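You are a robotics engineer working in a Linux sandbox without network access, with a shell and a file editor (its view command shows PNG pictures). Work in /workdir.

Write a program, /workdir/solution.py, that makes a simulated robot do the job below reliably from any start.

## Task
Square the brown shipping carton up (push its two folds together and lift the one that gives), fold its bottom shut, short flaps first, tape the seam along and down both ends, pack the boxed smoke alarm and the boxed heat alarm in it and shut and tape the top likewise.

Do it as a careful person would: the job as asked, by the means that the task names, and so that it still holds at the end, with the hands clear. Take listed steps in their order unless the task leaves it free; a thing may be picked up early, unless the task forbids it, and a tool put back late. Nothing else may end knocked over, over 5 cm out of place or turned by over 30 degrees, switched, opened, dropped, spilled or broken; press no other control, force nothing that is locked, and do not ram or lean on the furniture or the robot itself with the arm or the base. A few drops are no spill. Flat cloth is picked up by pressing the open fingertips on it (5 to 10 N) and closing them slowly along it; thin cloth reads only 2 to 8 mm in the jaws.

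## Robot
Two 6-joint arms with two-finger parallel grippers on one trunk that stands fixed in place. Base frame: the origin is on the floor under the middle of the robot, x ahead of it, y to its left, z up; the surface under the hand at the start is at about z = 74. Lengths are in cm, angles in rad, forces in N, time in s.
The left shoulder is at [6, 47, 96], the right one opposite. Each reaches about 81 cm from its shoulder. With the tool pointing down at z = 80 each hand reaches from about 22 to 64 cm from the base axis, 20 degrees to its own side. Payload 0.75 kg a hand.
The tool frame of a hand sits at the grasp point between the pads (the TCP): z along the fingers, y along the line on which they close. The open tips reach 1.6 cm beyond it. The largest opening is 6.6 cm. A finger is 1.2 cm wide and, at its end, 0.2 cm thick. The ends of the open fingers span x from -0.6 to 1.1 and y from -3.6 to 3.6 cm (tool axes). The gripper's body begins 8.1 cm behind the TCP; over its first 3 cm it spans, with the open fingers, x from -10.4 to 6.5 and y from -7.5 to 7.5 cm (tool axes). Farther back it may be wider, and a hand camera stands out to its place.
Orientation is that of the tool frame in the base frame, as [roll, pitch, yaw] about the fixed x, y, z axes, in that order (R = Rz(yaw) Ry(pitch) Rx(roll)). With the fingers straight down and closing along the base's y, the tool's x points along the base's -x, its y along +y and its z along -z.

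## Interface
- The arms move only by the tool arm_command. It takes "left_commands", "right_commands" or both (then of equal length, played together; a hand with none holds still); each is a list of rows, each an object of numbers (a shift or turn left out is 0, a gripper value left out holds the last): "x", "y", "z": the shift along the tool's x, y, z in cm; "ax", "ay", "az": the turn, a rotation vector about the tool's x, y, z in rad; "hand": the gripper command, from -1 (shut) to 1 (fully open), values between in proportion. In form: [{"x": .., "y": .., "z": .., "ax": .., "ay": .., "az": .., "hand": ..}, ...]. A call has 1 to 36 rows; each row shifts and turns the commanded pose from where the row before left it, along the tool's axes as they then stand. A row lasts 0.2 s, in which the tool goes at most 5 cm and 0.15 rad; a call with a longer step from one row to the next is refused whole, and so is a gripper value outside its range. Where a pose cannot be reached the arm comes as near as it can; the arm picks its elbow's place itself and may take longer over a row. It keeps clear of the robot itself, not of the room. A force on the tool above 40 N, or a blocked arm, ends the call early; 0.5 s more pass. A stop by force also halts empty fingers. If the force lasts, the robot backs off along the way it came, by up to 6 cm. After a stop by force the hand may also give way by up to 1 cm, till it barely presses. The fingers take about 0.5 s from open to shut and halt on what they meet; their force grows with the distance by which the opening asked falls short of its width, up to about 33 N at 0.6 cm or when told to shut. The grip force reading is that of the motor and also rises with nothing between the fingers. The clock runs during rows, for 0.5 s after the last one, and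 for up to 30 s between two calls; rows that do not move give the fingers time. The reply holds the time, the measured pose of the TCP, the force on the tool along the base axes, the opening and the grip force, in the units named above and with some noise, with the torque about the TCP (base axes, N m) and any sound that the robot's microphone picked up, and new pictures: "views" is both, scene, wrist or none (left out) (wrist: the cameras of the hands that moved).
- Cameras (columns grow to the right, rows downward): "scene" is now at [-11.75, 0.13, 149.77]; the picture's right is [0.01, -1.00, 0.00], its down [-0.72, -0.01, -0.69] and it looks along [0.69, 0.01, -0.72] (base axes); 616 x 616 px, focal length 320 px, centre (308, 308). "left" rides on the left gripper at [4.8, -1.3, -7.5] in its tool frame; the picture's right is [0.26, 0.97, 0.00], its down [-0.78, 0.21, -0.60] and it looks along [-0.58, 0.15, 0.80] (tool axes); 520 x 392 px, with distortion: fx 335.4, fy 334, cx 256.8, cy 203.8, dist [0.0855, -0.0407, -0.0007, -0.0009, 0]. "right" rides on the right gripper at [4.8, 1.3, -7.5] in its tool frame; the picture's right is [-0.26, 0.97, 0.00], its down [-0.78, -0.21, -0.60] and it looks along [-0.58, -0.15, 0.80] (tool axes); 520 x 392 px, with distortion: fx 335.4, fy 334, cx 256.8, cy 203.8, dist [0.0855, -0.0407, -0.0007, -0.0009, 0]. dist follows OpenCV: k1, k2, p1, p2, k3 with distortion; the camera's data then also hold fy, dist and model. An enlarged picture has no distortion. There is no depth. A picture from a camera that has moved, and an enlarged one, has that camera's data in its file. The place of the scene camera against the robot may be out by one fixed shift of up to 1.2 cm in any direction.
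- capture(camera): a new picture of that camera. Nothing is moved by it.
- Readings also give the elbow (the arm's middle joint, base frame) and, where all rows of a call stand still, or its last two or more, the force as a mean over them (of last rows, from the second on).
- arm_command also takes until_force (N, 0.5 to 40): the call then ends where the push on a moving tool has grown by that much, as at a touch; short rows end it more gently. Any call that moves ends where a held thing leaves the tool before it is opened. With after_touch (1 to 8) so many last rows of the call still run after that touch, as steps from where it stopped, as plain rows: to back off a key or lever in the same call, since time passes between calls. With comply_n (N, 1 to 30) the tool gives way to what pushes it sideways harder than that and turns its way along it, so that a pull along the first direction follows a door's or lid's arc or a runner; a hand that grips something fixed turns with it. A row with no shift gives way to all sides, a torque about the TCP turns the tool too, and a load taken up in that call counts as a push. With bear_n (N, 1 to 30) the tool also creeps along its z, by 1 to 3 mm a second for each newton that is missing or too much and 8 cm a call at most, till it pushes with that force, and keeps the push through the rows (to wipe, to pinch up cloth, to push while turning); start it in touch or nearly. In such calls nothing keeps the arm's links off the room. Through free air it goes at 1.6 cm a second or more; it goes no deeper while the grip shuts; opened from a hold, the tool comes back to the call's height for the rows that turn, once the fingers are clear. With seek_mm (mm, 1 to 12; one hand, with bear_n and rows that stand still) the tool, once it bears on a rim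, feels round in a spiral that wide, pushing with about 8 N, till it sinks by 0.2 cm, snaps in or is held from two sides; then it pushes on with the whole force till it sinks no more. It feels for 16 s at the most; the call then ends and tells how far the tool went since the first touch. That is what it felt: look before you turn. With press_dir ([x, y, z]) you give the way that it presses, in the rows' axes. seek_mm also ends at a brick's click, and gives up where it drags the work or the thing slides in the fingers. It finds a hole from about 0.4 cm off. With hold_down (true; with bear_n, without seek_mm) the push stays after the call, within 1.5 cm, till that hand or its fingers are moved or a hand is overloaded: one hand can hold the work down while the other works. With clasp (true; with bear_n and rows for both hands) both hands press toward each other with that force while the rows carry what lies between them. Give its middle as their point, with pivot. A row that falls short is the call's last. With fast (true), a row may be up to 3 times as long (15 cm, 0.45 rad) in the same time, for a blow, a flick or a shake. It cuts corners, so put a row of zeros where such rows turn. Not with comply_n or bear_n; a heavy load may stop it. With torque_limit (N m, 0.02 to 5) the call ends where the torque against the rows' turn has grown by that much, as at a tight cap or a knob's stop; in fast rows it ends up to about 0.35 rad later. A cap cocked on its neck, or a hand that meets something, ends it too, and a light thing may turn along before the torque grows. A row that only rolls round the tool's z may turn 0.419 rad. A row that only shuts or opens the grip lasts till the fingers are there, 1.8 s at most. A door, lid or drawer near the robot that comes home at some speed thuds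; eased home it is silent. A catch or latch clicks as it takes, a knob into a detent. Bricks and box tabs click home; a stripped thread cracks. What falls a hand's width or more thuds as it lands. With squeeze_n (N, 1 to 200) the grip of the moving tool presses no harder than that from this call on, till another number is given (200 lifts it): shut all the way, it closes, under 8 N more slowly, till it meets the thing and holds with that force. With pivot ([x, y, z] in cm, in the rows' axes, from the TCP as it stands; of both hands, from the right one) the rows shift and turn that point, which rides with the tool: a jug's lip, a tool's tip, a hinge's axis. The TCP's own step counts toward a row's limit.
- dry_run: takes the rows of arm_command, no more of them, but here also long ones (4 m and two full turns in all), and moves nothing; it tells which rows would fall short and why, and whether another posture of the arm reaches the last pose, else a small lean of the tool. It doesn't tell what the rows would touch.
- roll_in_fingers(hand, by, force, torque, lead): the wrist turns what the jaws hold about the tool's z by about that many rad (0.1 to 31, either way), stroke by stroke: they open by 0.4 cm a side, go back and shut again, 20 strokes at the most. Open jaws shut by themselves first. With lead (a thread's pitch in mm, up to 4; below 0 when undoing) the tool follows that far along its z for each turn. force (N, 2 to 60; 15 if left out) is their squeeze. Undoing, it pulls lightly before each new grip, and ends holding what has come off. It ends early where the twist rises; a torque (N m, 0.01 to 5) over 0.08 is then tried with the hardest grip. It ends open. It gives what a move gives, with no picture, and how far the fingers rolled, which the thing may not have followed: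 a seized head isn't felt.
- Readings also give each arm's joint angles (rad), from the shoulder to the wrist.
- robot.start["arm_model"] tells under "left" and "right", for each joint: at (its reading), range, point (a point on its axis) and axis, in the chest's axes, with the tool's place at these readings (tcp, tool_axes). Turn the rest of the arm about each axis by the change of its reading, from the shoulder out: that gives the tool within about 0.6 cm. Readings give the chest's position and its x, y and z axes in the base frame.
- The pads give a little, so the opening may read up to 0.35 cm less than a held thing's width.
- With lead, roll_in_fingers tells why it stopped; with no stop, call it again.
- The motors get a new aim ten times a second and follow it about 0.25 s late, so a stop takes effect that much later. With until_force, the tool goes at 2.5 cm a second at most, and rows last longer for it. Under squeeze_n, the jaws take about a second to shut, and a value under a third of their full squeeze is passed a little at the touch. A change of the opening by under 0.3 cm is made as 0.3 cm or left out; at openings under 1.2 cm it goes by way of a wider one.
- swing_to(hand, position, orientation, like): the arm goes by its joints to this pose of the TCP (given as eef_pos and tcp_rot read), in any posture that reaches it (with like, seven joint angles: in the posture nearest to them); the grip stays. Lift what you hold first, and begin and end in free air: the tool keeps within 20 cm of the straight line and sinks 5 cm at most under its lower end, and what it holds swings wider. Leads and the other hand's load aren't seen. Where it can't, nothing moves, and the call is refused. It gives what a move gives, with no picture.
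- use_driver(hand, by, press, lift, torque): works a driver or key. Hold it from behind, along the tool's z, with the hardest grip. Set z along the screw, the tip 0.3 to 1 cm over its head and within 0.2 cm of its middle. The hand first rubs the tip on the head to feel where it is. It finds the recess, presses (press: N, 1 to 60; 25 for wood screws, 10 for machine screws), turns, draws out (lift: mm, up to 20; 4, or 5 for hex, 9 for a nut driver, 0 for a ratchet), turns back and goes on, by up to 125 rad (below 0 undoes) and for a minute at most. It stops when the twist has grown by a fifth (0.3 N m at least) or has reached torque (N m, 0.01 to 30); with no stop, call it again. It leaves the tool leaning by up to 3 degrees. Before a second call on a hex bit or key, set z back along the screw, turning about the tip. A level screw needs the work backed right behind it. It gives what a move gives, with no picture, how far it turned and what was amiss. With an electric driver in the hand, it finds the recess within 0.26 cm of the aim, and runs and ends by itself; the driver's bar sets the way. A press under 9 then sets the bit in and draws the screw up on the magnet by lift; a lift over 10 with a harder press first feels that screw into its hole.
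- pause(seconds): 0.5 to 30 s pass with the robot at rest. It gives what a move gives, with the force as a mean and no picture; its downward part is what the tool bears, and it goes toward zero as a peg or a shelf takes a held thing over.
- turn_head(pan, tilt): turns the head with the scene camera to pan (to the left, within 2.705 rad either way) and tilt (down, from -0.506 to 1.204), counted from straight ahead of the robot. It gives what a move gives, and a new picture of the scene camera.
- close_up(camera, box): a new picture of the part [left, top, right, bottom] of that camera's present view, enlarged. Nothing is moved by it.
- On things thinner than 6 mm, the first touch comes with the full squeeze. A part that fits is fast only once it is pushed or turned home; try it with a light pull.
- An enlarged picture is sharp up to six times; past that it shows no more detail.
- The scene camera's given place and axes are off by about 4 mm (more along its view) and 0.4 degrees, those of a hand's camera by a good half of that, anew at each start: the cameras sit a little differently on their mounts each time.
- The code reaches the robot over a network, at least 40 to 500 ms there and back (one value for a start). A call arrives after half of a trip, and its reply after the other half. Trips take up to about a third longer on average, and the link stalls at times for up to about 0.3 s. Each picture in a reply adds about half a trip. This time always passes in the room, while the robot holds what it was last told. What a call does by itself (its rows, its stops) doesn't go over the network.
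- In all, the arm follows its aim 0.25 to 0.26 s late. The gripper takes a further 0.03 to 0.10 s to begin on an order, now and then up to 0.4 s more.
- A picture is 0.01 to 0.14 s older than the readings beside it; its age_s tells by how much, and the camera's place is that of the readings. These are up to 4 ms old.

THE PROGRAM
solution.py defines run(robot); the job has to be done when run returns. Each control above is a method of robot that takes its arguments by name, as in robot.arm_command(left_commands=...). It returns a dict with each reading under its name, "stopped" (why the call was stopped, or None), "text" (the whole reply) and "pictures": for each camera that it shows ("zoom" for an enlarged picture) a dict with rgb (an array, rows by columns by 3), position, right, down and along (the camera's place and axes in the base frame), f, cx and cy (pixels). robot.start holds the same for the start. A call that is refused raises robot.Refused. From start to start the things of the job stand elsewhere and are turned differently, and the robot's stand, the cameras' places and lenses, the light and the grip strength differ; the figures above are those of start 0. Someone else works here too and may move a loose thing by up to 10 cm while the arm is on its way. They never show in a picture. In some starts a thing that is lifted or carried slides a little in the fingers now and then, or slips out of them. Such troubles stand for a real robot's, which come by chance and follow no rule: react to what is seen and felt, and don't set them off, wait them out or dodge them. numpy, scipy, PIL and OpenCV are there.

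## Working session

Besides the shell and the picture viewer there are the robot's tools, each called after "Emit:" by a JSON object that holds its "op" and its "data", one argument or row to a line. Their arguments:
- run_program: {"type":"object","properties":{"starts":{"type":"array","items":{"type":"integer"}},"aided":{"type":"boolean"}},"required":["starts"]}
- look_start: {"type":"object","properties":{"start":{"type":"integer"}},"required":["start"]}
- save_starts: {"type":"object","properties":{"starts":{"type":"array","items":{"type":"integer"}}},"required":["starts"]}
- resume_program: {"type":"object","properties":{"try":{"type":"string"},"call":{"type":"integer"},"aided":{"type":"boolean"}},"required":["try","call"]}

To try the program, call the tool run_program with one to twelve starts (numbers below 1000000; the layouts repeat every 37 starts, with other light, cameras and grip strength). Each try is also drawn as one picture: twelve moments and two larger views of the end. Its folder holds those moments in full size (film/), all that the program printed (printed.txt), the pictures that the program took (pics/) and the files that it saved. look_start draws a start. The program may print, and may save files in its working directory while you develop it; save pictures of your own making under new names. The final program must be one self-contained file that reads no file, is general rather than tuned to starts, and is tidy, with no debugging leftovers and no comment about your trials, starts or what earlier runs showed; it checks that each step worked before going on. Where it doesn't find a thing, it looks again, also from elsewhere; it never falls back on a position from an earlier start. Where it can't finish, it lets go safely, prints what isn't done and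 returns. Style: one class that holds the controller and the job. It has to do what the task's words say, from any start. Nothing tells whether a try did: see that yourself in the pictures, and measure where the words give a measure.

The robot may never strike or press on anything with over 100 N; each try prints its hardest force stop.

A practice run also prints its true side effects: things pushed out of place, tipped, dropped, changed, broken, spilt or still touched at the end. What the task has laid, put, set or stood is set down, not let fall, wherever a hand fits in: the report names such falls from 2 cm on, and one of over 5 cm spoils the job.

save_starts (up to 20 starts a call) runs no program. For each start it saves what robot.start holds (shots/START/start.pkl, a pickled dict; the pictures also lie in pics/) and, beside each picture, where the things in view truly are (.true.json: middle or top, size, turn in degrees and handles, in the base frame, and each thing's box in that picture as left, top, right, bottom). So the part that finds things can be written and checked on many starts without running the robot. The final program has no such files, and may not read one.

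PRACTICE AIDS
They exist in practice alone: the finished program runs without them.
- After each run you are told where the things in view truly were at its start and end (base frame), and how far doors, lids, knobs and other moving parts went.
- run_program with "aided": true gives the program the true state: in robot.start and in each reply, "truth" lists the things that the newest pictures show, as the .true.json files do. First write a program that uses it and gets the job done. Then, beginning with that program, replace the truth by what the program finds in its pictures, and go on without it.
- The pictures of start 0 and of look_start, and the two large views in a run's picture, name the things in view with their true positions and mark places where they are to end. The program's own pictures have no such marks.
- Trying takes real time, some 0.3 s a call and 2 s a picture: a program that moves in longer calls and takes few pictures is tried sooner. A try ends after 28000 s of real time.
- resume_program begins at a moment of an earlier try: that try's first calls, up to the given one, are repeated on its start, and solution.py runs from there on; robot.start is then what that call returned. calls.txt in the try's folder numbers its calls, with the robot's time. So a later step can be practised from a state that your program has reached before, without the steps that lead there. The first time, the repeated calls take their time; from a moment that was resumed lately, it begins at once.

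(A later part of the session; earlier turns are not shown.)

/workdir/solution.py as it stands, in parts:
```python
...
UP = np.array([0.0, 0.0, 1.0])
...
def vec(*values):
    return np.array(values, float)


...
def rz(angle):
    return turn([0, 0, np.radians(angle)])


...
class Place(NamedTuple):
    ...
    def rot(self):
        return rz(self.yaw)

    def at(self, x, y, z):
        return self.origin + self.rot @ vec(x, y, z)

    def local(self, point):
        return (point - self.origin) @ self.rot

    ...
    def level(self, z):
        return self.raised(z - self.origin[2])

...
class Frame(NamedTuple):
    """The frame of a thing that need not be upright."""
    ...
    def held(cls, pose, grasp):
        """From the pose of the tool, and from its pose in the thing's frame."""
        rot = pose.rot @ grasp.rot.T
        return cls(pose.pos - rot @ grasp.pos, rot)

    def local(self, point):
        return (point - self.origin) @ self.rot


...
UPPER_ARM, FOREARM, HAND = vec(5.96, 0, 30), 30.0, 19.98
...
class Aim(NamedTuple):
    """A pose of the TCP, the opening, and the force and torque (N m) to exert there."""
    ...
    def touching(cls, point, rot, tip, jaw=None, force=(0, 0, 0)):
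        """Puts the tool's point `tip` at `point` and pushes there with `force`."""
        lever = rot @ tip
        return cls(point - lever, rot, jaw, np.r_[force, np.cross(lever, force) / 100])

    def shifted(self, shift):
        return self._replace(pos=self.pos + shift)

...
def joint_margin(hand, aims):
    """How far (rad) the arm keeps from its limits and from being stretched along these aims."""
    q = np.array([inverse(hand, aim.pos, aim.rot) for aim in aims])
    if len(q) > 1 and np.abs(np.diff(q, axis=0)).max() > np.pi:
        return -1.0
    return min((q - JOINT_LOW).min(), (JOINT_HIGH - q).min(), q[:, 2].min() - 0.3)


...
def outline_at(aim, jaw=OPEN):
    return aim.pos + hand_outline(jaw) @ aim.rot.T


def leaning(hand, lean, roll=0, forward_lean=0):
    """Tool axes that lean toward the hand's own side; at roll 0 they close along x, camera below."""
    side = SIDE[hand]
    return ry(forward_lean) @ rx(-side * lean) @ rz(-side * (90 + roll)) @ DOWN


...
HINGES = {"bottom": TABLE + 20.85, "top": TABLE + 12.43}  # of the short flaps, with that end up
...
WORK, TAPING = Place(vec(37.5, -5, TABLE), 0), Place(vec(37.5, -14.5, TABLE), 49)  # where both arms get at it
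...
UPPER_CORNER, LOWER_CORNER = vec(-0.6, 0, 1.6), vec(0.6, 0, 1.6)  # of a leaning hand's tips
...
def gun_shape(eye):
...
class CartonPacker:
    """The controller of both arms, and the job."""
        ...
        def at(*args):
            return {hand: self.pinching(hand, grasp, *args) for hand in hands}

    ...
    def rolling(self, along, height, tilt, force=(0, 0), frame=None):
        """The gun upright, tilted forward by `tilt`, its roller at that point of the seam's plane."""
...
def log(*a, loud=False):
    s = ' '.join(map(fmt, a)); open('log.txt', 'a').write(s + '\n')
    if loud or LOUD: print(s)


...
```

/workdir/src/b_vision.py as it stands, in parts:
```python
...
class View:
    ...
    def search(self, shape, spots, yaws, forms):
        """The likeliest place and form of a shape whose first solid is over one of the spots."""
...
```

```bash
cd /workdir && cat > q2.py <<'E'
import numpy as np
from solution import *
from scipy.spatial import ConvexHull
np.set_printoptions(precision=2, suppress=True, linewidth=170)
class R:
    start = dict(left_tcp_rot=[3.14,0,3.14], right_tcp_rot=[3.14,0,3.14], left_eef_pos=[30,60,100], right_eef_pos=[30,-60,100])
j = CartonPacker(R)
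def gap(points, solid):
    eq = ConvexHull(solid).equations
    return (points @ eq[:, :3].T + eq[:, 3]).max(axis=1).min()
def dense(aim):
    p = outline_at(aim, 0); return np.vstack([p, (p[:, None] + p[None]).reshape(-1, 3) / 2])
for end in HINGES:
  j.carton = TAPING.level(HINGES[end])
  for x, y in ((6, 4), (0.5, 1), (1.5, 0), (0.5, -1)):
    a = Aim.touching(j.carton.at(x, y, 0.6), j.carton.rot @ rz(120) @ leaning("right", 40), LOWER_CORNER, 0)
    out = []
    for leg in ((-3, 1.6, -5), (5, 1.6, 17), (9, 1.6, 35), (11, 1.6, 50), (13.4, -5, 65), (13.4, -5, 24), (16.4, 6, 30)):
        r = j.rolling(*leg); F = Frame.held(r, j.gun_grasp)
        body = np.vstack(gun_shape(vec(1, 0, 0))['tape'] + [np.array([(14, 5, z) for z in (0, 5.7)] + [(6.2, -2.4, 0), (-3.5, -1.8, 0), (-3.5, 3.6, 0)], float)])
        P = dense(a)
        out.append(min(gap(P, body @ F.rot.T + F.origin), gap(P, outline_at(r, 2))))
    print(end, x, y, 'margin %.2f' % joint_margin('left', [a, a.shifted(4 * UP)]), np.array(out), j.carton.local(a.pos - HAND * a.rot[:, 2]))
E
python3 q2.py
```

```text
bottom 6 4 margin 0.51 [ 5.12 -0.35  0.44  0.7   2.15  1.46  0.73] [17.61 10.71 17.52]
bottom 0.5 1 margin -0.10 [ 1.38 -2.73 -2.74 -2.69  1.05 -2.11 -1.21] [12.11  7.71 17.52]
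bottom 1.5 0 margin -0.10 [ 1.21 -2.74 -2.34 -2.37  1.59 -1.11 -0.6 ] [13.11  6.71 17.52]
bottom 0.5 -1 margin -0.10 [ 0.24 -2.75 -2.66 -1.99  2.02 -1.27  0.01] [12.11  5.71 17.52]
top 6 4 margin 0.44 [ 5.12 -0.35  0.44  0.7   2.15  1.46  0.73] [17.61 10.71 17.52]
top 0.5 1 margin 0.24 [ 1.38 -2.73 -2.74 -2.69  1.05 -2.11 -1.21] [12.11  7.71 17.52]
top 1.5 0 margin 0.18 [ 1.21 -2.74 -2.34 -2.37  1.59 -1.11 -0.6 ] [13.11  6.71 17.52]
top 0.5 -1 margin -0.10 [ 0.24 -2.75 -2.66 -1.99  2.02 -1.27  0.01] [12.11  5.71 17.52]
```

```bash
cd /workdir && python3 - <<'E'
s=open('q2.py').read()
s=s.replace("[(14, 5, z) for z in (0, 5.7)] + [(6.2, -2.4, 0), (-3.5, -1.8, 0), (-3.5, 3.6, 0)]","[(14, -5, z) for z in (0, 5.7)] + [(6.2, 2.4, 0), (-3.5, 1.8, 0), (-3.5, -3.6, 0)]")
s=s.replace("((6, 4), (0.5, 1), (1.5, 0), (0.5, -1))","((6, 4), (3, 4), (2, 4), (2, 3), (2.5, 2), (1, 4))")
open('q2.py','w').write(s)
E
python3 q2.py
```

```text
bottom 6 4 margin 0.51 [ 5.77 -0.35  0.44  1.65  3.8   1.85  2.95] [17.61 10.71 17.52]
bottom 3 4 margin 0.45 [ 5.12 -2.25 -2.14 -0.89  2.43 -0.93  0.9 ] [14.61 10.71 17.52]
bottom 2 4 margin 0.43 [ 4.71 -2.76 -2.44 -1.89  1.7  -1.93  0.19] [13.61 10.71 17.52]
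bottom 2 3 margin 0.30 [ 3.86 -2.76 -2.38 -1.51  2.29 -1.88  1.13] [13.61  9.71 17.52]
bottom 2.5 2 margin 0.13 [ 3.16 -2.75 -2.07 -0.51  3.26 -1.26  2.06] [14.11  8.71 17.52]
bottom 1 4 margin 0.40 [ 4.23 -2.73 -2.79 -2.51  1.32 -2.54  0.19] [12.61 10.71 17.52]
top 6 4 margin 0.44 [ 5.77 -0.35  0.44  1.65  3.8   1.85  2.95] [17.61 10.71 17.52]
top 3 4 margin 0.41 [ 5.12 -2.25 -2.14 -0.89  2.43 -0.93  0.9 ] [14.61 10.71 17.52]
top 2 4 margin 0.40 [ 4.71 -2.76 -2.44 -1.89  1.7  -1.93  0.19] [13.61 10.71 17.52]
top 2 3 margin 0.36 [ 3.86 -2.76 -2.38 -1.51  2.29 -1.88  1.13] [13.61  9.71 17.52]
top 2.5 2 margin 0.32 [ 3.16 -2.75 -2.07 -0.51  3.26 -1.26  2.06] [14.11  8.71 17.52]
top 1 4 margin 0.40 [ 4.23 -2.73 -2.79 -2.51  1.32 -2.54  0.19] [12.61 10.71 17.52]
```

```bash
cd /workdir && python3 - <<'E'
import glob,re
for f in sorted(glob.glob('runs/1[3-6][0-9]_*/log.txt')):
    L=open(f).read().split('\n')
    for i,l in enumerate(L):
        if 'TEXT' in l and re.search('stopped|left the tool|blocked|force|out of reach',l):
            nxt=[re.search(r'arrival (\S+ \[.*\])',x)[1] for x in L[i:] if 'q arrival' in x][:3]
            if nxt: print(f.split('/')[1], l[7:95], '|', ' ; '.join(re.sub(' +',' ',n) for n in nxt))
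E
```

```text
133_start81 112 stopped in row 10 (right hand): the held thing left the tool; the commanded pose is  | 0.98 [ 0.43 -0.01 0.88] ; 1.00 [0.49 0.42 0.77] ; 0.99 [0.02 0.1 0.98]
133_start84 120 stopped in row 9 (right hand): the held thing left the tool; the commanded pose is n | 0.89 [ 0.31 -0.23 0.8 ] ; 0.73 [0.23 0.37 0.59] ; 0.99 [-0.01 0.05 0.98]
133_start85 125 stopped in row 10 (right hand): the held thing left the tool; the commanded pose is  | 0.74 [ 0.33 -0.14 0.64] ; 0.75 [0.35 0.24 0.61] ; 0.83 [-0.11 -0.21 0.8 ]
133_start90 138 stopped in row 9 (right hand): the held thing left the tool; the commanded pose is n | 0.69 [ 0.19 -0.17 0.64] ; 0.80 [0.31 0.27 0.69] ; 0.68 [-0.16 0.03 0.66]
133_start90 256 stopped in row 5 (right hand): the held thing left the tool; the commanded pose is n | 0.64 [ 0.3 -0.26 0.5 ] ; 0.10 [0.01 0.02 0.09] ; 0.34 [0.09 0.17 0.28]
133_start91 119 stopped in row 9 (right hand): the held thing left the tool; the commanded pose is n | 0.92 [ 0.24 -0.1 0.88] ; 0.76 [0.17 0.37 0.64] ; 0.84 [ 0.2 -0.19 0.79]
133_start92 119 stopped in row 9 (right hand): the held thing left the tool; the commanded pose is n | 0.56 [ 0.23 -0.07 0.51] ; 0.89 [0.35 0.4 0.72] ; 0.86 [-0.04 0.05 0.86]
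134_start100 121 stopped in row 7 (right hand): the held thing left the tool; the commanded pose is n | 0.81 [ 0.2 -0.15 0.77] ; 0.86 [0.22 0.41 0.73] ; 0.83 [-0.26 0.05 0.78]
134_start25 118 stopped in row 10 (right hand): the held thing left the tool; the commanded pose is  | 0.67 [ 0.3 -0.16 0.58] ; 0.69 [0.23 0.19 0.62] ; 0.90 [-0.12 -0.29 0.84]
134_start43 120 stopped in row 7 (right hand): the held thing left the tool; the commanded pose is n | 0.89 [ 0.36 -0.19 0.79] ; 0.96 [0.3 0.44 0.8 ] ; 0.84 [ 0.05 -0.1 0.83]
134_start90 254 stopped in row 13 (right hand): the held thing left the tool; the commanded pose is  | 0.38 [ 0.08 -0.35 0.11] ; 0.18 [0.02 0.12 0.13] ; 1.05 [ 0.63 -0.57 0.62]
134_start90 257 right hand out of reach, approached as far as the arm can: row 1 (row 1: the arm wou | 0.38 [ 0.08 -0.35 0.11] ; 0.18 [0.02 0.12 0.13] ; 1.05 [ 0.63 -0.57 0.62]
134_start90 281 right hand out of reach, approached as far as the arm can: row 15 (row 15: the arm w | 1.05 [ 0.63 -0.57 0.62] ; 0.48 [ 0.32 -0.1 0.35] ; 1.09 [ 0.82 -0.39 0.6 ]
134_start90 513 right hand out of reach, approached as far as the arm can: row 15 (row 15: the arm w | 0.93 [ 0.45 -0.52 0.63]
134_start93 198 stopped in row 6 (right hand): the held thing left the tool; the commanded pose is n | 0.65 [ 0.32 -0.29 0.48] ; 0.11 [-0.08 0.03 0.06] ; 0.13 [-0.02 0.12 0.05]
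134_start98 428 stopped in row 28 (right hand): the held thing left the tool; the commanded pose is  | 0.73 [0.34 0.06 0.65] ; 0.02 [-0.02 -0. 0.01] ; 0.27 [ 0.12 -0.21 0.12]
134_start99 159 stopped in row 8 (right hand): the held thing left the tool; the commanded pose is n | 0.71 [ 0.22 -0.15 0.65] ; 0.75 [0.31 0.19 0.66] ; 0.86 [-0.01 -0.2 0.83]
136_start43 175 right hand out of reach, approached as far as the arm can: row 4 (row 4: the arm wou | 0.18 [-0.08 -0.12 0.11] ; 0.18 [-0.03 -0.18 -0.03] ; 0.11 [-0.05 -0.08 0.07]
136_start43 193 right hand out of reach, approached as far as the arm can: row 4 (row 4: the arm wou | 0.18 [-0.03 -0.18 -0.03] ; 0.11 [-0.05 -0.08 0.07]
136_start43 212 right hand out of reach, approached as far as the arm can: row 4 (row 4: the arm wou | 0.11 [-0.05 -0.08 0.07]
136_start90 180 right hand out of reach, approached as far as the arm can: row 4 (row 4: the arm wou | 0.09 [-0.03 -0.08 0.03] ; 0.17 [ 0.13 -0.1 0.05] ; 0.03 [-0.02 0. 0.03]
136_start90 197 right hand out of reach, approached as far as the arm can: row 4 (row 4: the arm wou | 0.17 [ 0.13 -0.1 0.05] ; 0.03 [-0.02 0. 0.03]
136_start90 215 right hand out of reach, approached as far as the arm can: row 4 (row 4: the arm wou | 0.03 [-0.02 0. 0.03]
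137_start43 196 right hand out of reach, approached as far as the arm can: row 3 (row 3: the arm wou | 0.12 [-0.05 -0.04 0.1 ] ; 0.30 [-0.03 -0.14 0.27] ; 0.12 [ 0.08 -0.08 -0.02]
137_start43 213 right hand out of reach, approached as far as the arm can: row 3 (row 3: the arm wou | 0.30 [-0.03 -0.14 0.27] ; 0.12 [ 0.08 -0.08 -0.02]
137_start43 231 right hand out of reach, approached as far as the arm can: row 3 (row 3: the arm wou | 0.12 [ 0.08 -0.08 -0.02]
138_start43 103 stopped in row 8 (right hand): the held thing left the tool; the commanded pose is n | 0.51 [ 0.27 -0.23 0.36] ; 0.17 [0. 0.16 0.06] ; 0.37 [ 0.23 -0.17 0.24]
139_start102 145 stopped in row 10 (right hand): the held thing left the tool; the commanded pose is  | 0.63 [ 0.21 -0.2 0.55] ; 0.88 [0.27 0.26 0.8 ] ; 0.62 [ 0.02 -0.15 0.6 ]
139_start105 117 stopped in row 10 (right hand): the held thing left the tool; the commanded pose is  | 0.79 [ 0.16 -0.25 0.73] ; 0.96 [0.3 0.3 0.87] ; 0.82 [ 0.05 -0.07 0.82]
139_start107 119 stopped in row 9 (right hand): the held thing left the tool; the commanded pose is n | 0.92 [ 0.32 -0.17 0.85] ; 0.81 [0.29 0.28 0.7 ] ; 0.80 [-0.13 -0.2 0.76]
139_start108 136 stopped in row 7 (right hand): the held thing left the tool; the commanded pose is n | 0.82 [0.25 0.05 0.78] ; 0.71 [0.18 0.34 0.59] ; 0.84 [ 0.06 -0.25 0.8 ]
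139_start109 128 stopped in row 10 (right hand): the held thing left the tool; the commanded pose is  | 0.88 [ 0.21 -0.07 0.86] ; 0.82 [0.31 0.4 0.64] ; 0.93 [0.02 0.08 0.93]
139_start109 213 stopped in row 1 (right hand): the held thing left the tool; the commanded pose is n | 0.67 [ 0.26 -0.09 0.61] ; 0.22 [0.2 0.07 0.05] ; 0.42 [ 0.28 -0.26 0.17]
139_start109 464 stopped in row 6 (right hand): the held thing left the tool; the commanded pose is n | 0.86 [ 0.52 -0.23 0.64] ; 0.16 [0.1 0.07 0.11] ; 0.09 [ 0.09 0.02 -0.01]
139_start43 118 stopped in row 6 (right hand): the held thing left the tool; the commanded pose is n | 0.87 [ 0.28 -0.14 0.81] ; 0.86 [0.34 0.32 0.72] ; 0.88 [ 0.04 -0.05 0.88]
142_start109 466 stopped in row 6 (right hand): the held thing left the tool; the commanded pose is n | 0.53 [ 0.3 -0.08 0.44] ; 0.12 [-0.02 -0.1 -0.06] ; 0.22 [ 0.18 -0.02 -0.13]
145_start105 121 stopped in row 4 (right hand): the held thing left the tool; the commanded pose is n | 0.76 [ 0.26 -0.06 0.71] ; 0.83 [0.27 0.32 0.72] ; 0.85 [ 0.08 -0.14 0.84]
145_start107 124 stopped in row 9 (right hand): the held thing left the tool; the commanded pose is n | 0.74 [ 0.22 -0.23 0.67] ; 0.54 [0.32 0.28 0.33] ; 0.79 [-0.01 -0.31 0.72]
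145_start113 130 stopped in row 1 (right hand): the held thing left the tool; the commanded pose is n | 0.76 [ 0.27 -0.15 0.69] ; 0.88 [0.55 0.12 0.67] ; 0.79 [-0.13 -0.08 0.77]
145_start114 116 stopped in row 8 (right hand): the held thing left the tool; the commanded pose is n | 0.72 [ 0.49 -0.1 0.52] ; 0.99 [0.26 0.3 0.91] ; 0.63 [-0.1 -0.4 0.48]
145_start114 122 stopped in row 7 (right hand): the held thing left the tool; the commanded pose is n | 0.72 [ 0.49 -0.1 0.52] ; 0.99 [0.26 0.3 0.91] ; 0.63 [-0.1 -0.4 0.48]
146_start105 119 stopped in row 10 (right hand): the held thing left the tool; the commanded pose is  | 0.67 [ 0.16 -0.06 0.65] ; 0.86 [0.45 0.14 0.72] ; 0.89 [-0.07 0.01 0.89]
146_start111 117 stopped in row 7 (right hand): the held thing left the tool; the commanded pose is n | 0.83 [ 0.26 -0.18 0.77] ; 0.77 [0.28 0.4 0.6 ] ; 0.83 [-0.01 -0.21 0.81]
146_start37 116 stopped in row 10 (right hand): the held thing left the tool; the commanded pose is  | 0.91 [ 0.4 -0.12 0.81] ; 0.95 [0.49 0.21 0.79] ; 0.86 [-0.03 0.12 0.85]
146_start51 118 stopped in row 9 (right hand): the held thing left the tool; the commanded pose is n | 0.57 [0.25 0.01 0.51] ; 0.78 [0.2 0.3 0.69] ; 0.72 [-0.18 0.15 0.68]
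146_start58 423 stopped in row 6 (right hand): the held thing left the tool; the commanded pose is n | 0.73 [-0.08 -0.43 0.58] ; 0.51 [0.36 0.31 0.18] ; 0.29 [ 0.24 0.04 -0.16]
146_start62 114 stopped in row 5 (right hand): the held thing left the tool; the commanded pose is n | 0.83 [ 0.34 -0.13 0.75] ; 0.74 [0.17 0.54 0.49] ; 1.04 [-0.11 -0.23 1. ]
146_start68 118 stopped in row 10 (right hand): the held thing left the tool; the commanded pose is  | 0.84 [ 0.22 -0.14 0.79] ; 0.77 [0.21 0.39 0.62] ; 0.96 [-0.13 -0.22 0.93]
147_start111 120 stopped in row 7 (right hand): the held thing left the tool; the commanded pose is n | 0.73 [ 0.31 -0.15 0.64] ; 0.77 [0.23 0.28 0.68] ; 0.78 [-0.12 -0.14 0.76]
147_start37 120 stopped in row 10 (right hand): the held thing left the tool; the commanded pose is  | 0.68 [ 0.43 -0.1 0.51] ; 0.79 [0.43 0.28 0.6 ] ; 0.74 [-0.05 -0.32 0.67]
147_start37 126 stopped in row 7 (right hand): the held thing left the tool; the commanded pose is n | 0.68 [ 0.43 -0.1 0.51] ; 0.79 [0.43 0.28 0.6 ] ; 0.74 [-0.05 -0.32 0.67]
147_start37 244 stopped in row 1 (right hand): the held thing left the tool; the commanded pose is n | 0.69 [0.38 0.02 0.57] ; 0.49 [0.13 0.02 0.47] ; 0.54 [ 0.11 -0.15 0.51]
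147_start56 117 stopped in row 8 (right hand): the held thing left the tool; the commanded pose is n | 0.84 [ 0.2 -0.12 0.81] ; 0.89 [0.42 0.22 0.76] ; 1.02 [-0.24 -0.05 0.99]
147_start81 114 stopped in row 10 (right hand): the held thing left the tool; the commanded pose is  | 0.95 [ 0.39 -0.13 0.85] ; 0.86 [0.22 0.49 0.67] ; 0.96 [-0.27 -0.11 0.92]
147_start90 134 stopped in row 10 (right hand): the held thing left the tool; the commanded pose is  | 0.64 [ 0.21 -0.18 0.57] ; 0.85 [0.3 0.33 0.72] ; 0.73 [-0.13 -0.11 0.71]
147_start90 256 stopped in row 21 (right hand): the held thing left the tool; the commanded pose is  | 0.50 [ 0.17 -0.24 0.41] ; 0.14 [-0.07 -0.13 0.01] ; 0.60 [ 0.23 -0.08 0.55]
148_start105 125 stopped in row 8 (right hand): the held thing left the tool; the commanded pose is n | 0.79 [ 0.23 -0.06 0.75] ; 0.76 [0.41 0.21 0.6 ] ; 1.03 [-0.13 -0.2 1. ]
148_start107 122 stopped in row 10 (right hand): the held thing left the tool; the commanded pose is  | 0.61 [ 0.36 -0.3 0.39] ; 0.72 [0.38 0.07 0.61] ; 0.61 [0.01 0.02 0.61]
148_start114 115 stopped in row 9 (right hand): the held thing left the tool; the commanded pose is n | 0.78 [ 0.21 -0.21 0.72] ; 0.80 [0.26 0.29 0.7 ] ; 0.62 [-0.08 -0.1 0.6 ]
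148_start98 143 stopped in row 10 (right hand): the held thing left the tool; the commanded pose is  | 0.92 [ 0.31 -0.16 0.86] ; 0.79 [0.27 0.35 0.65] ; 0.81 [ 0.06 -0.08 0.8 ]
153_start97 525 stopped in row 6 (right hand): the held thing left the tool; the commanded pose is n | 0.79 [ 0.31 -0.28 0.67] ; 0.39 [ 0.23 -0.27 0.16] ; 0.34 [ 0.18 -0.18 0.22]
153_start97 598 stopped in row 11 (right hand): the held thing left the tool; the commanded pose is  | 0.57 [ 0.38 -0.3 0.3 ] ; 0.26 [0.04 0.23 0.1 ] ; 0.41 [ 0.06 -0.04 0.41]
154_start115 116 stopped in row 10 (right hand): the held thing left the tool; the commanded pose is  | 1.02 [ 0.44 -0.19 0.9 ] ; 0.63 [0.33 0.14 0.51] ; 0.85 [-0.02 0.03 0.85]
154_start116 139 stopped in row 8 (right hand): the held thing left the tool; the commanded pose is n | 0.80 [ 0.28 -0.13 0.74] ; 0.70 [0.24 0.27 0.6 ] ; 0.82 [-0.17 -0.22 0.77]
154_start117 64 stopped in row 6 (left hand): the held thing left the tool; the commanded pose is now | 0.97 [ 0.26 -0.19 0.91] ; 0.19 [ 0.02 -0.13 -0.13] ; 0.25 [-0.22 -0.06 0.09]
154_start117 174 stopped in row 7 (right hand): the held thing left the tool; the commanded pose is n | 0.82 [ 0.39 -0.36 0.63] ; 0.96 [0.2 0.34 0.88] ; 0.81 [-0.16 0.11 0.79]
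154_start120 127 stopped in row 8 (right hand): the held thing left the tool; the commanded pose is n | 0.72 [ 0.31 -0.19 0.63] ; 1.02 [0.55 0.35 0.78] ; 0.86 [-0.06 0.05 0.86]
154_start122 122 stopped in row 6 (right hand): the held thing left the tool; the commanded pose is n | 0.90 [ 0.24 -0.07 0.86] ; 0.83 [0.31 0.28 0.71] ; 1.14 [-0.27 -0.26 1.07]
154_start122 478 stopped in row 5 (right hand): the held thing left the tool; the commanded pose is n | 0.49 [ 0.23 -0.11 0.41] ; 0.83 [ 0.32 -0.17 0.75] ; 1.20 [-0.74 0.49 -0.81]
154_start123 118 stopped in row 7 (right hand): the held thing left the tool; the commanded pose is n | 0.71 [ 0.24 -0.16 0.65] ; 0.97 [0.03 0.55 0.8 ] ; 0.74 [-0.23 -0.2 0.68]
154_start124 114 stopped in row 8 (right hand): the held thing left the tool; the commanded pose is n | 0.64 [ 0.24 -0.02 0.6 ] ; 1.03 [0.21 0.49 0.88] ; 0.74 [0.15 0.03 0.73]
154_start97 39 stopped in row 5 (left hand): the held thing left the tool; the commanded pose is now | 0.81 [ 0.01 -0.34 0.73] ; 0.16 [ 0.08 -0.08 0.11] ; 0.13 [ 0.04 -0.07 0.11]
158_start132 108 left hand out of reach, approached as far as the arm can: row 3 (row 3: the arm woul | 0.25 [-0.03 -0.25 -0.05] ; 0.21 [-0.07 -0.18 0.07]
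159_start138 121 stopped in row 10 (right hand): the held thing left the tool; the commanded pose is  | 0.98 [ 0.3 -0.11 0.92] ; 0.79 [-0.04 0.57 0.55] ; 0.85 [-0.39 0.03 0.75]
159_start139 43 stopped in row 7 (left hand): the held thing left the tool; the commanded pose is now | 0.51 [ 0.18 -0.28 0.39] ; 0.36 [-0.11 -0.18 0.29] ; 0.19 [ 0. -0.19 -0.01]
159_start139 66 stopped in row 6 (left hand): the held thing left the tool; the commanded pose is now | 0.91 [ 0.14 -0.24 0.87] ; 1.03 [ 0.08 -0.13 1.02] ; 0.97 [ 0.23 -0.31 0.89]
159_start141 135 stopped in row 9 (right hand): the held thing left the tool; the commanded pose is n | 0.62 [ 0.29 -0.12 0.54] ; 0.79 [0.29 0.34 0.64] ; 0.98 [-0.29 -0.06 0.94]
159_start143 62 stopped in row 7 (left hand): the held thing left the tool; the commanded pose is now | 1.00 [ 0.27 -0.18 0.94] ; 1.14 [ 0.45 -0.26 1.01] ; 0.71 [0.48 0.01 0.53]
159_start144 126 stopped in row 10 (right hand): the held thing left the tool; the commanded pose is  | 0.79 [ 0.16 -0.2 0.75] ; 0.78 [0.27 0.34 0.64] ; 0.77 [ 0.06 -0.01 0.76]
159_start145 121 stopped in row 7 (right hand): the held thing left the tool; the commanded pose is n | 0.76 [ 0.26 -0.05 0.71] ; 0.80 [0.14 0.39 0.68] ; 0.84 [-0.03 0.12 0.83]
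159_start146 431 stopped in row 10 (right hand): the held thing left the tool; the commanded pose is  | 0.58 [ 0.31 -0.16 0.47] ; 0.27 [ 0.21 -0.16 0.06]
159_start147 117 stopped in row 10 (right hand): the held thing left the tool; the commanded pose is  | 0.85 [ 0.32 -0.19 0.76] ; 0.84 [0.19 0.26 0.77] ; 1.03 [-0.15 -0.12 1.01]
163_start150 178 stopped in row 3 (right hand): the held thing left the tool; the commanded pose is n | 0.89 [ 0.25 -0.09 0.84] ; 1.22 [-0.1 0.9 0.81] ; 0.73 [ 0.06 -0.06 0.73]
163_start151 118 stopped in row 8 (right hand): the held thing left the tool; the commanded pose is n | 0.77 [ 0.28 -0.14 0.7 ] ; 0.73 [0.23 0.16 0.68] ; 0.87 [-0.2 -0.24 0.82]
163_start152 140 stopped in row 5 (right hand): the held thing left the tool; the commanded pose is n | 0.70 [ 0.31 -0.18 0.6 ] ; 0.84 [0.17 0.26 0.77] ; 0.95 [0.04 0.05 0.95]
163_start153 132 stopped in row 3 (right hand): the held thing left the tool; the commanded pose is n | 0.97 [ 0.38 -0.17 0.87] ; 0.78 [0.12 0.4 0.66] ; 0.72 [ 0.03 -0.21 0.68]
163_start153 134 stopped in row 5 (right hand): the held thing left the tool; the commanded pose is n | 0.97 [ 0.38 -0.17 0.87] ; 0.78 [0.12 0.4 0.66] ; 0.72 [ 0.03 -0.21 0.68]
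163_start154 119 stopped in row 7 (right hand): the held thing left the tool; the commanded pose is n | 0.75 [ 0.35 -0.1 0.66] ; 0.79 [0.42 0.33 0.59] ; 0.78 [-0.18 0.02 0.76]
163_start155 113 stopped in row 7 (right hand): the held thing left the tool; the commanded pose is n | 0.75 [ 0.3 -0.08 0.68] ; 0.81 [0.29 0.5 0.57] ; 1.00 [ 0.01 -0.02 1. ]
163_start156 122 stopped in row 10 (right hand): the held thing left the tool; the commanded pose is  | 0.78 [ 0.27 -0.21 0.7 ] ; 0.80 [0.19 0.39 0.67] ; 0.91 [-0.12 -0.18 0.89]
163_start157 130 stopped in row 6 (right hand): the held thing left the tool; the commanded pose is n | 0.69 [ 0.22 -0.06 0.65] ; 1.05 [0.33 0.31 0.94] ; 0.85 [-0.04 -0.07 0.84]
163_start158 120 stopped in row 10 (right hand): the held thing left the tool; the commanded pose is  | 0.80 [ 0.31 -0.15 0.72] ; 0.82 [0.26 0.34 0.7 ] ; 0.96 [0.01 0.02 0.96]
163_start159 117 stopped in row 10 (right hand): the held thing left the tool; the commanded pose is  | 0.75 [ 0.2 -0.09 0.72] ; 0.92 [0.33 0.37 0.77] ; 0.96 [-0.1 -0.14 0.95]
165_start167 69 left hand out of reach, approached as far as the arm can: row 2 (row 2: the arm is st | 3.01 [0.73 0.12 2.92]
165_start170 143 stopped in row 9 (right hand): the held thing left the tool; the commanded pose is n | 0.60 [ 0.22 -0.2 0.52] ; 1.18 [0.29 0.58 0.99] ; 0.69 [ 0.09 -0.18 0.66]
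165_start170 149 stopped in row 6 (right hand): the held thing left the tool; the commanded pose is n | 0.60 [ 0.22 -0.2 0.52] ; 1.18 [0.29 0.58 0.99] ; 0.69 [ 0.09 -0.18 0.66]
169_start170 146 stopped in row 10 (right hand): the held thing left the tool; the commanded pose is  | 0.76 [0.17 0.12 0.73] ; 0.87 [0.08 0.29 0.81] ; 0.82 [-0.17 -0.02 0.81]
```

```bash
cd /workdir && grep -h "left the tool" runs/169_start170/log.txt; python3 - <<'E'
import glob,re,numpy as np
np.set_printoptions(precision=2,suppress=True,linewidth=200)
out={}
for f in sorted(glob.glob('runs/15[49]_*/log.txt')+glob.glob('runs/163_*/log.txt')+glob.glob('runs/14[678]_*/log.txt')):
    T=open(f).read()
    if 'retry' in T: continue
    n=len(re.findall(r'\(right hand\): the held',T)); 
    for step in re.split(r'\n== \d+ t=\d+ ',T)[3:]:
        A=[np.array(m.split(),float) for m in re.findall(r'q arrival \S+ \[(.*?)\]',step)]
        k=step[0]
        pick={'3':[1],'4':[1,2],'5':[0,2],'6':[1],'7':[1,2],'8':[1],'9':[0,2]}.get(k,[])
        for p in pick:
            if p<len(A): out.setdefault((k,p),{}).setdefault(min(n,1),[]).append(A[p])
for k,v in out.items(): print(k,*['| stops=%d n=%d %s sd %s'%(n,len(a),np.mean(a,0),np.std(a,0)) for n,a in sorted(v.items())])
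E
```

```text
  TEXT 146 stopped in row 10 (right hand): the held thing left the tool; the commanded pose is now the measured one
('3', 1) | stops=0 n=22 [ 0.02 -0.05 -0.02] sd [0.08 0.1  0.06] | stops=1 n=30 [0.27 0.34 0.69] sd [0.13 0.12 0.1 ]
('4', 1) | stops=0 n=22 [-0.    0.1   0.03] sd [0.12 0.1  0.12] | stops=1 n=30 [-0.06  0.23  0.8 ] sd [0.1  0.14 0.11]
('4', 2) | stops=0 n=22 [ 0.06  0.   -0.07] sd [0.14 0.11 0.12] | stops=1 n=30 [0.02 0.08 0.07] sd [0.11 0.11 0.11]
('5', 0) | stops=0 n=22 [ 0.06 -0.12  0.02] sd [0.13 0.13 0.14] | stops=1 n=30 [0.28 0.2  0.36] sd [0.13 0.12 0.14]
('5', 2) | stops=0 n=22 [-0.04  0.1   0.14] sd [0.18 0.29 0.2 ] | stops=1 n=30 [ 0.41 -0.55  0.87] sd [0.18 0.29 0.3 ]
('6', 1) | stops=0 n=18 [ 0.1   0.   -0.12] sd [0.14 0.14 0.17] | stops=1 n=26 [0.23 0.34 0.64] sd [0.15 0.12 0.15]
('7', 1) | stops=0 n=18 [ 0.09  0.04 -0.08] sd [0.17 0.15 0.21] | stops=1 n=26 [0.07 0.25 0.88] sd [0.16 0.18 0.2 ]
('7', 2) | stops=0 n=18 [ 0.02  0.11 -0.06] sd [0.19 0.18 0.16] | stops=1 n=26 [-0.12  0.2   0.49] sd [0.18 0.13 0.21]
('8', 1) | stops=0 n=18 [ 0.03  0.17 -0.06] sd [0.19 0.19 0.21] | stops=1 n=26 [0.08 0.32 0.84] sd [0.17 0.18 0.21]
('9', 0) | stops=0 n=18 [ 0.07 -0.02 -0.02] sd [0.23 0.16 0.19] | stops=1 n=26 [0.32 0.2  0.43] sd [0.21 0.18 0.25]
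('9', 2) | stops=0 n=18 [ 0.14 -0.15  0.23] sd [0.2  0.44 0.28] | stops=1 n=26 [ 0.46 -0.3   0.8 ] sd [0.25 0.46 0.38]
```

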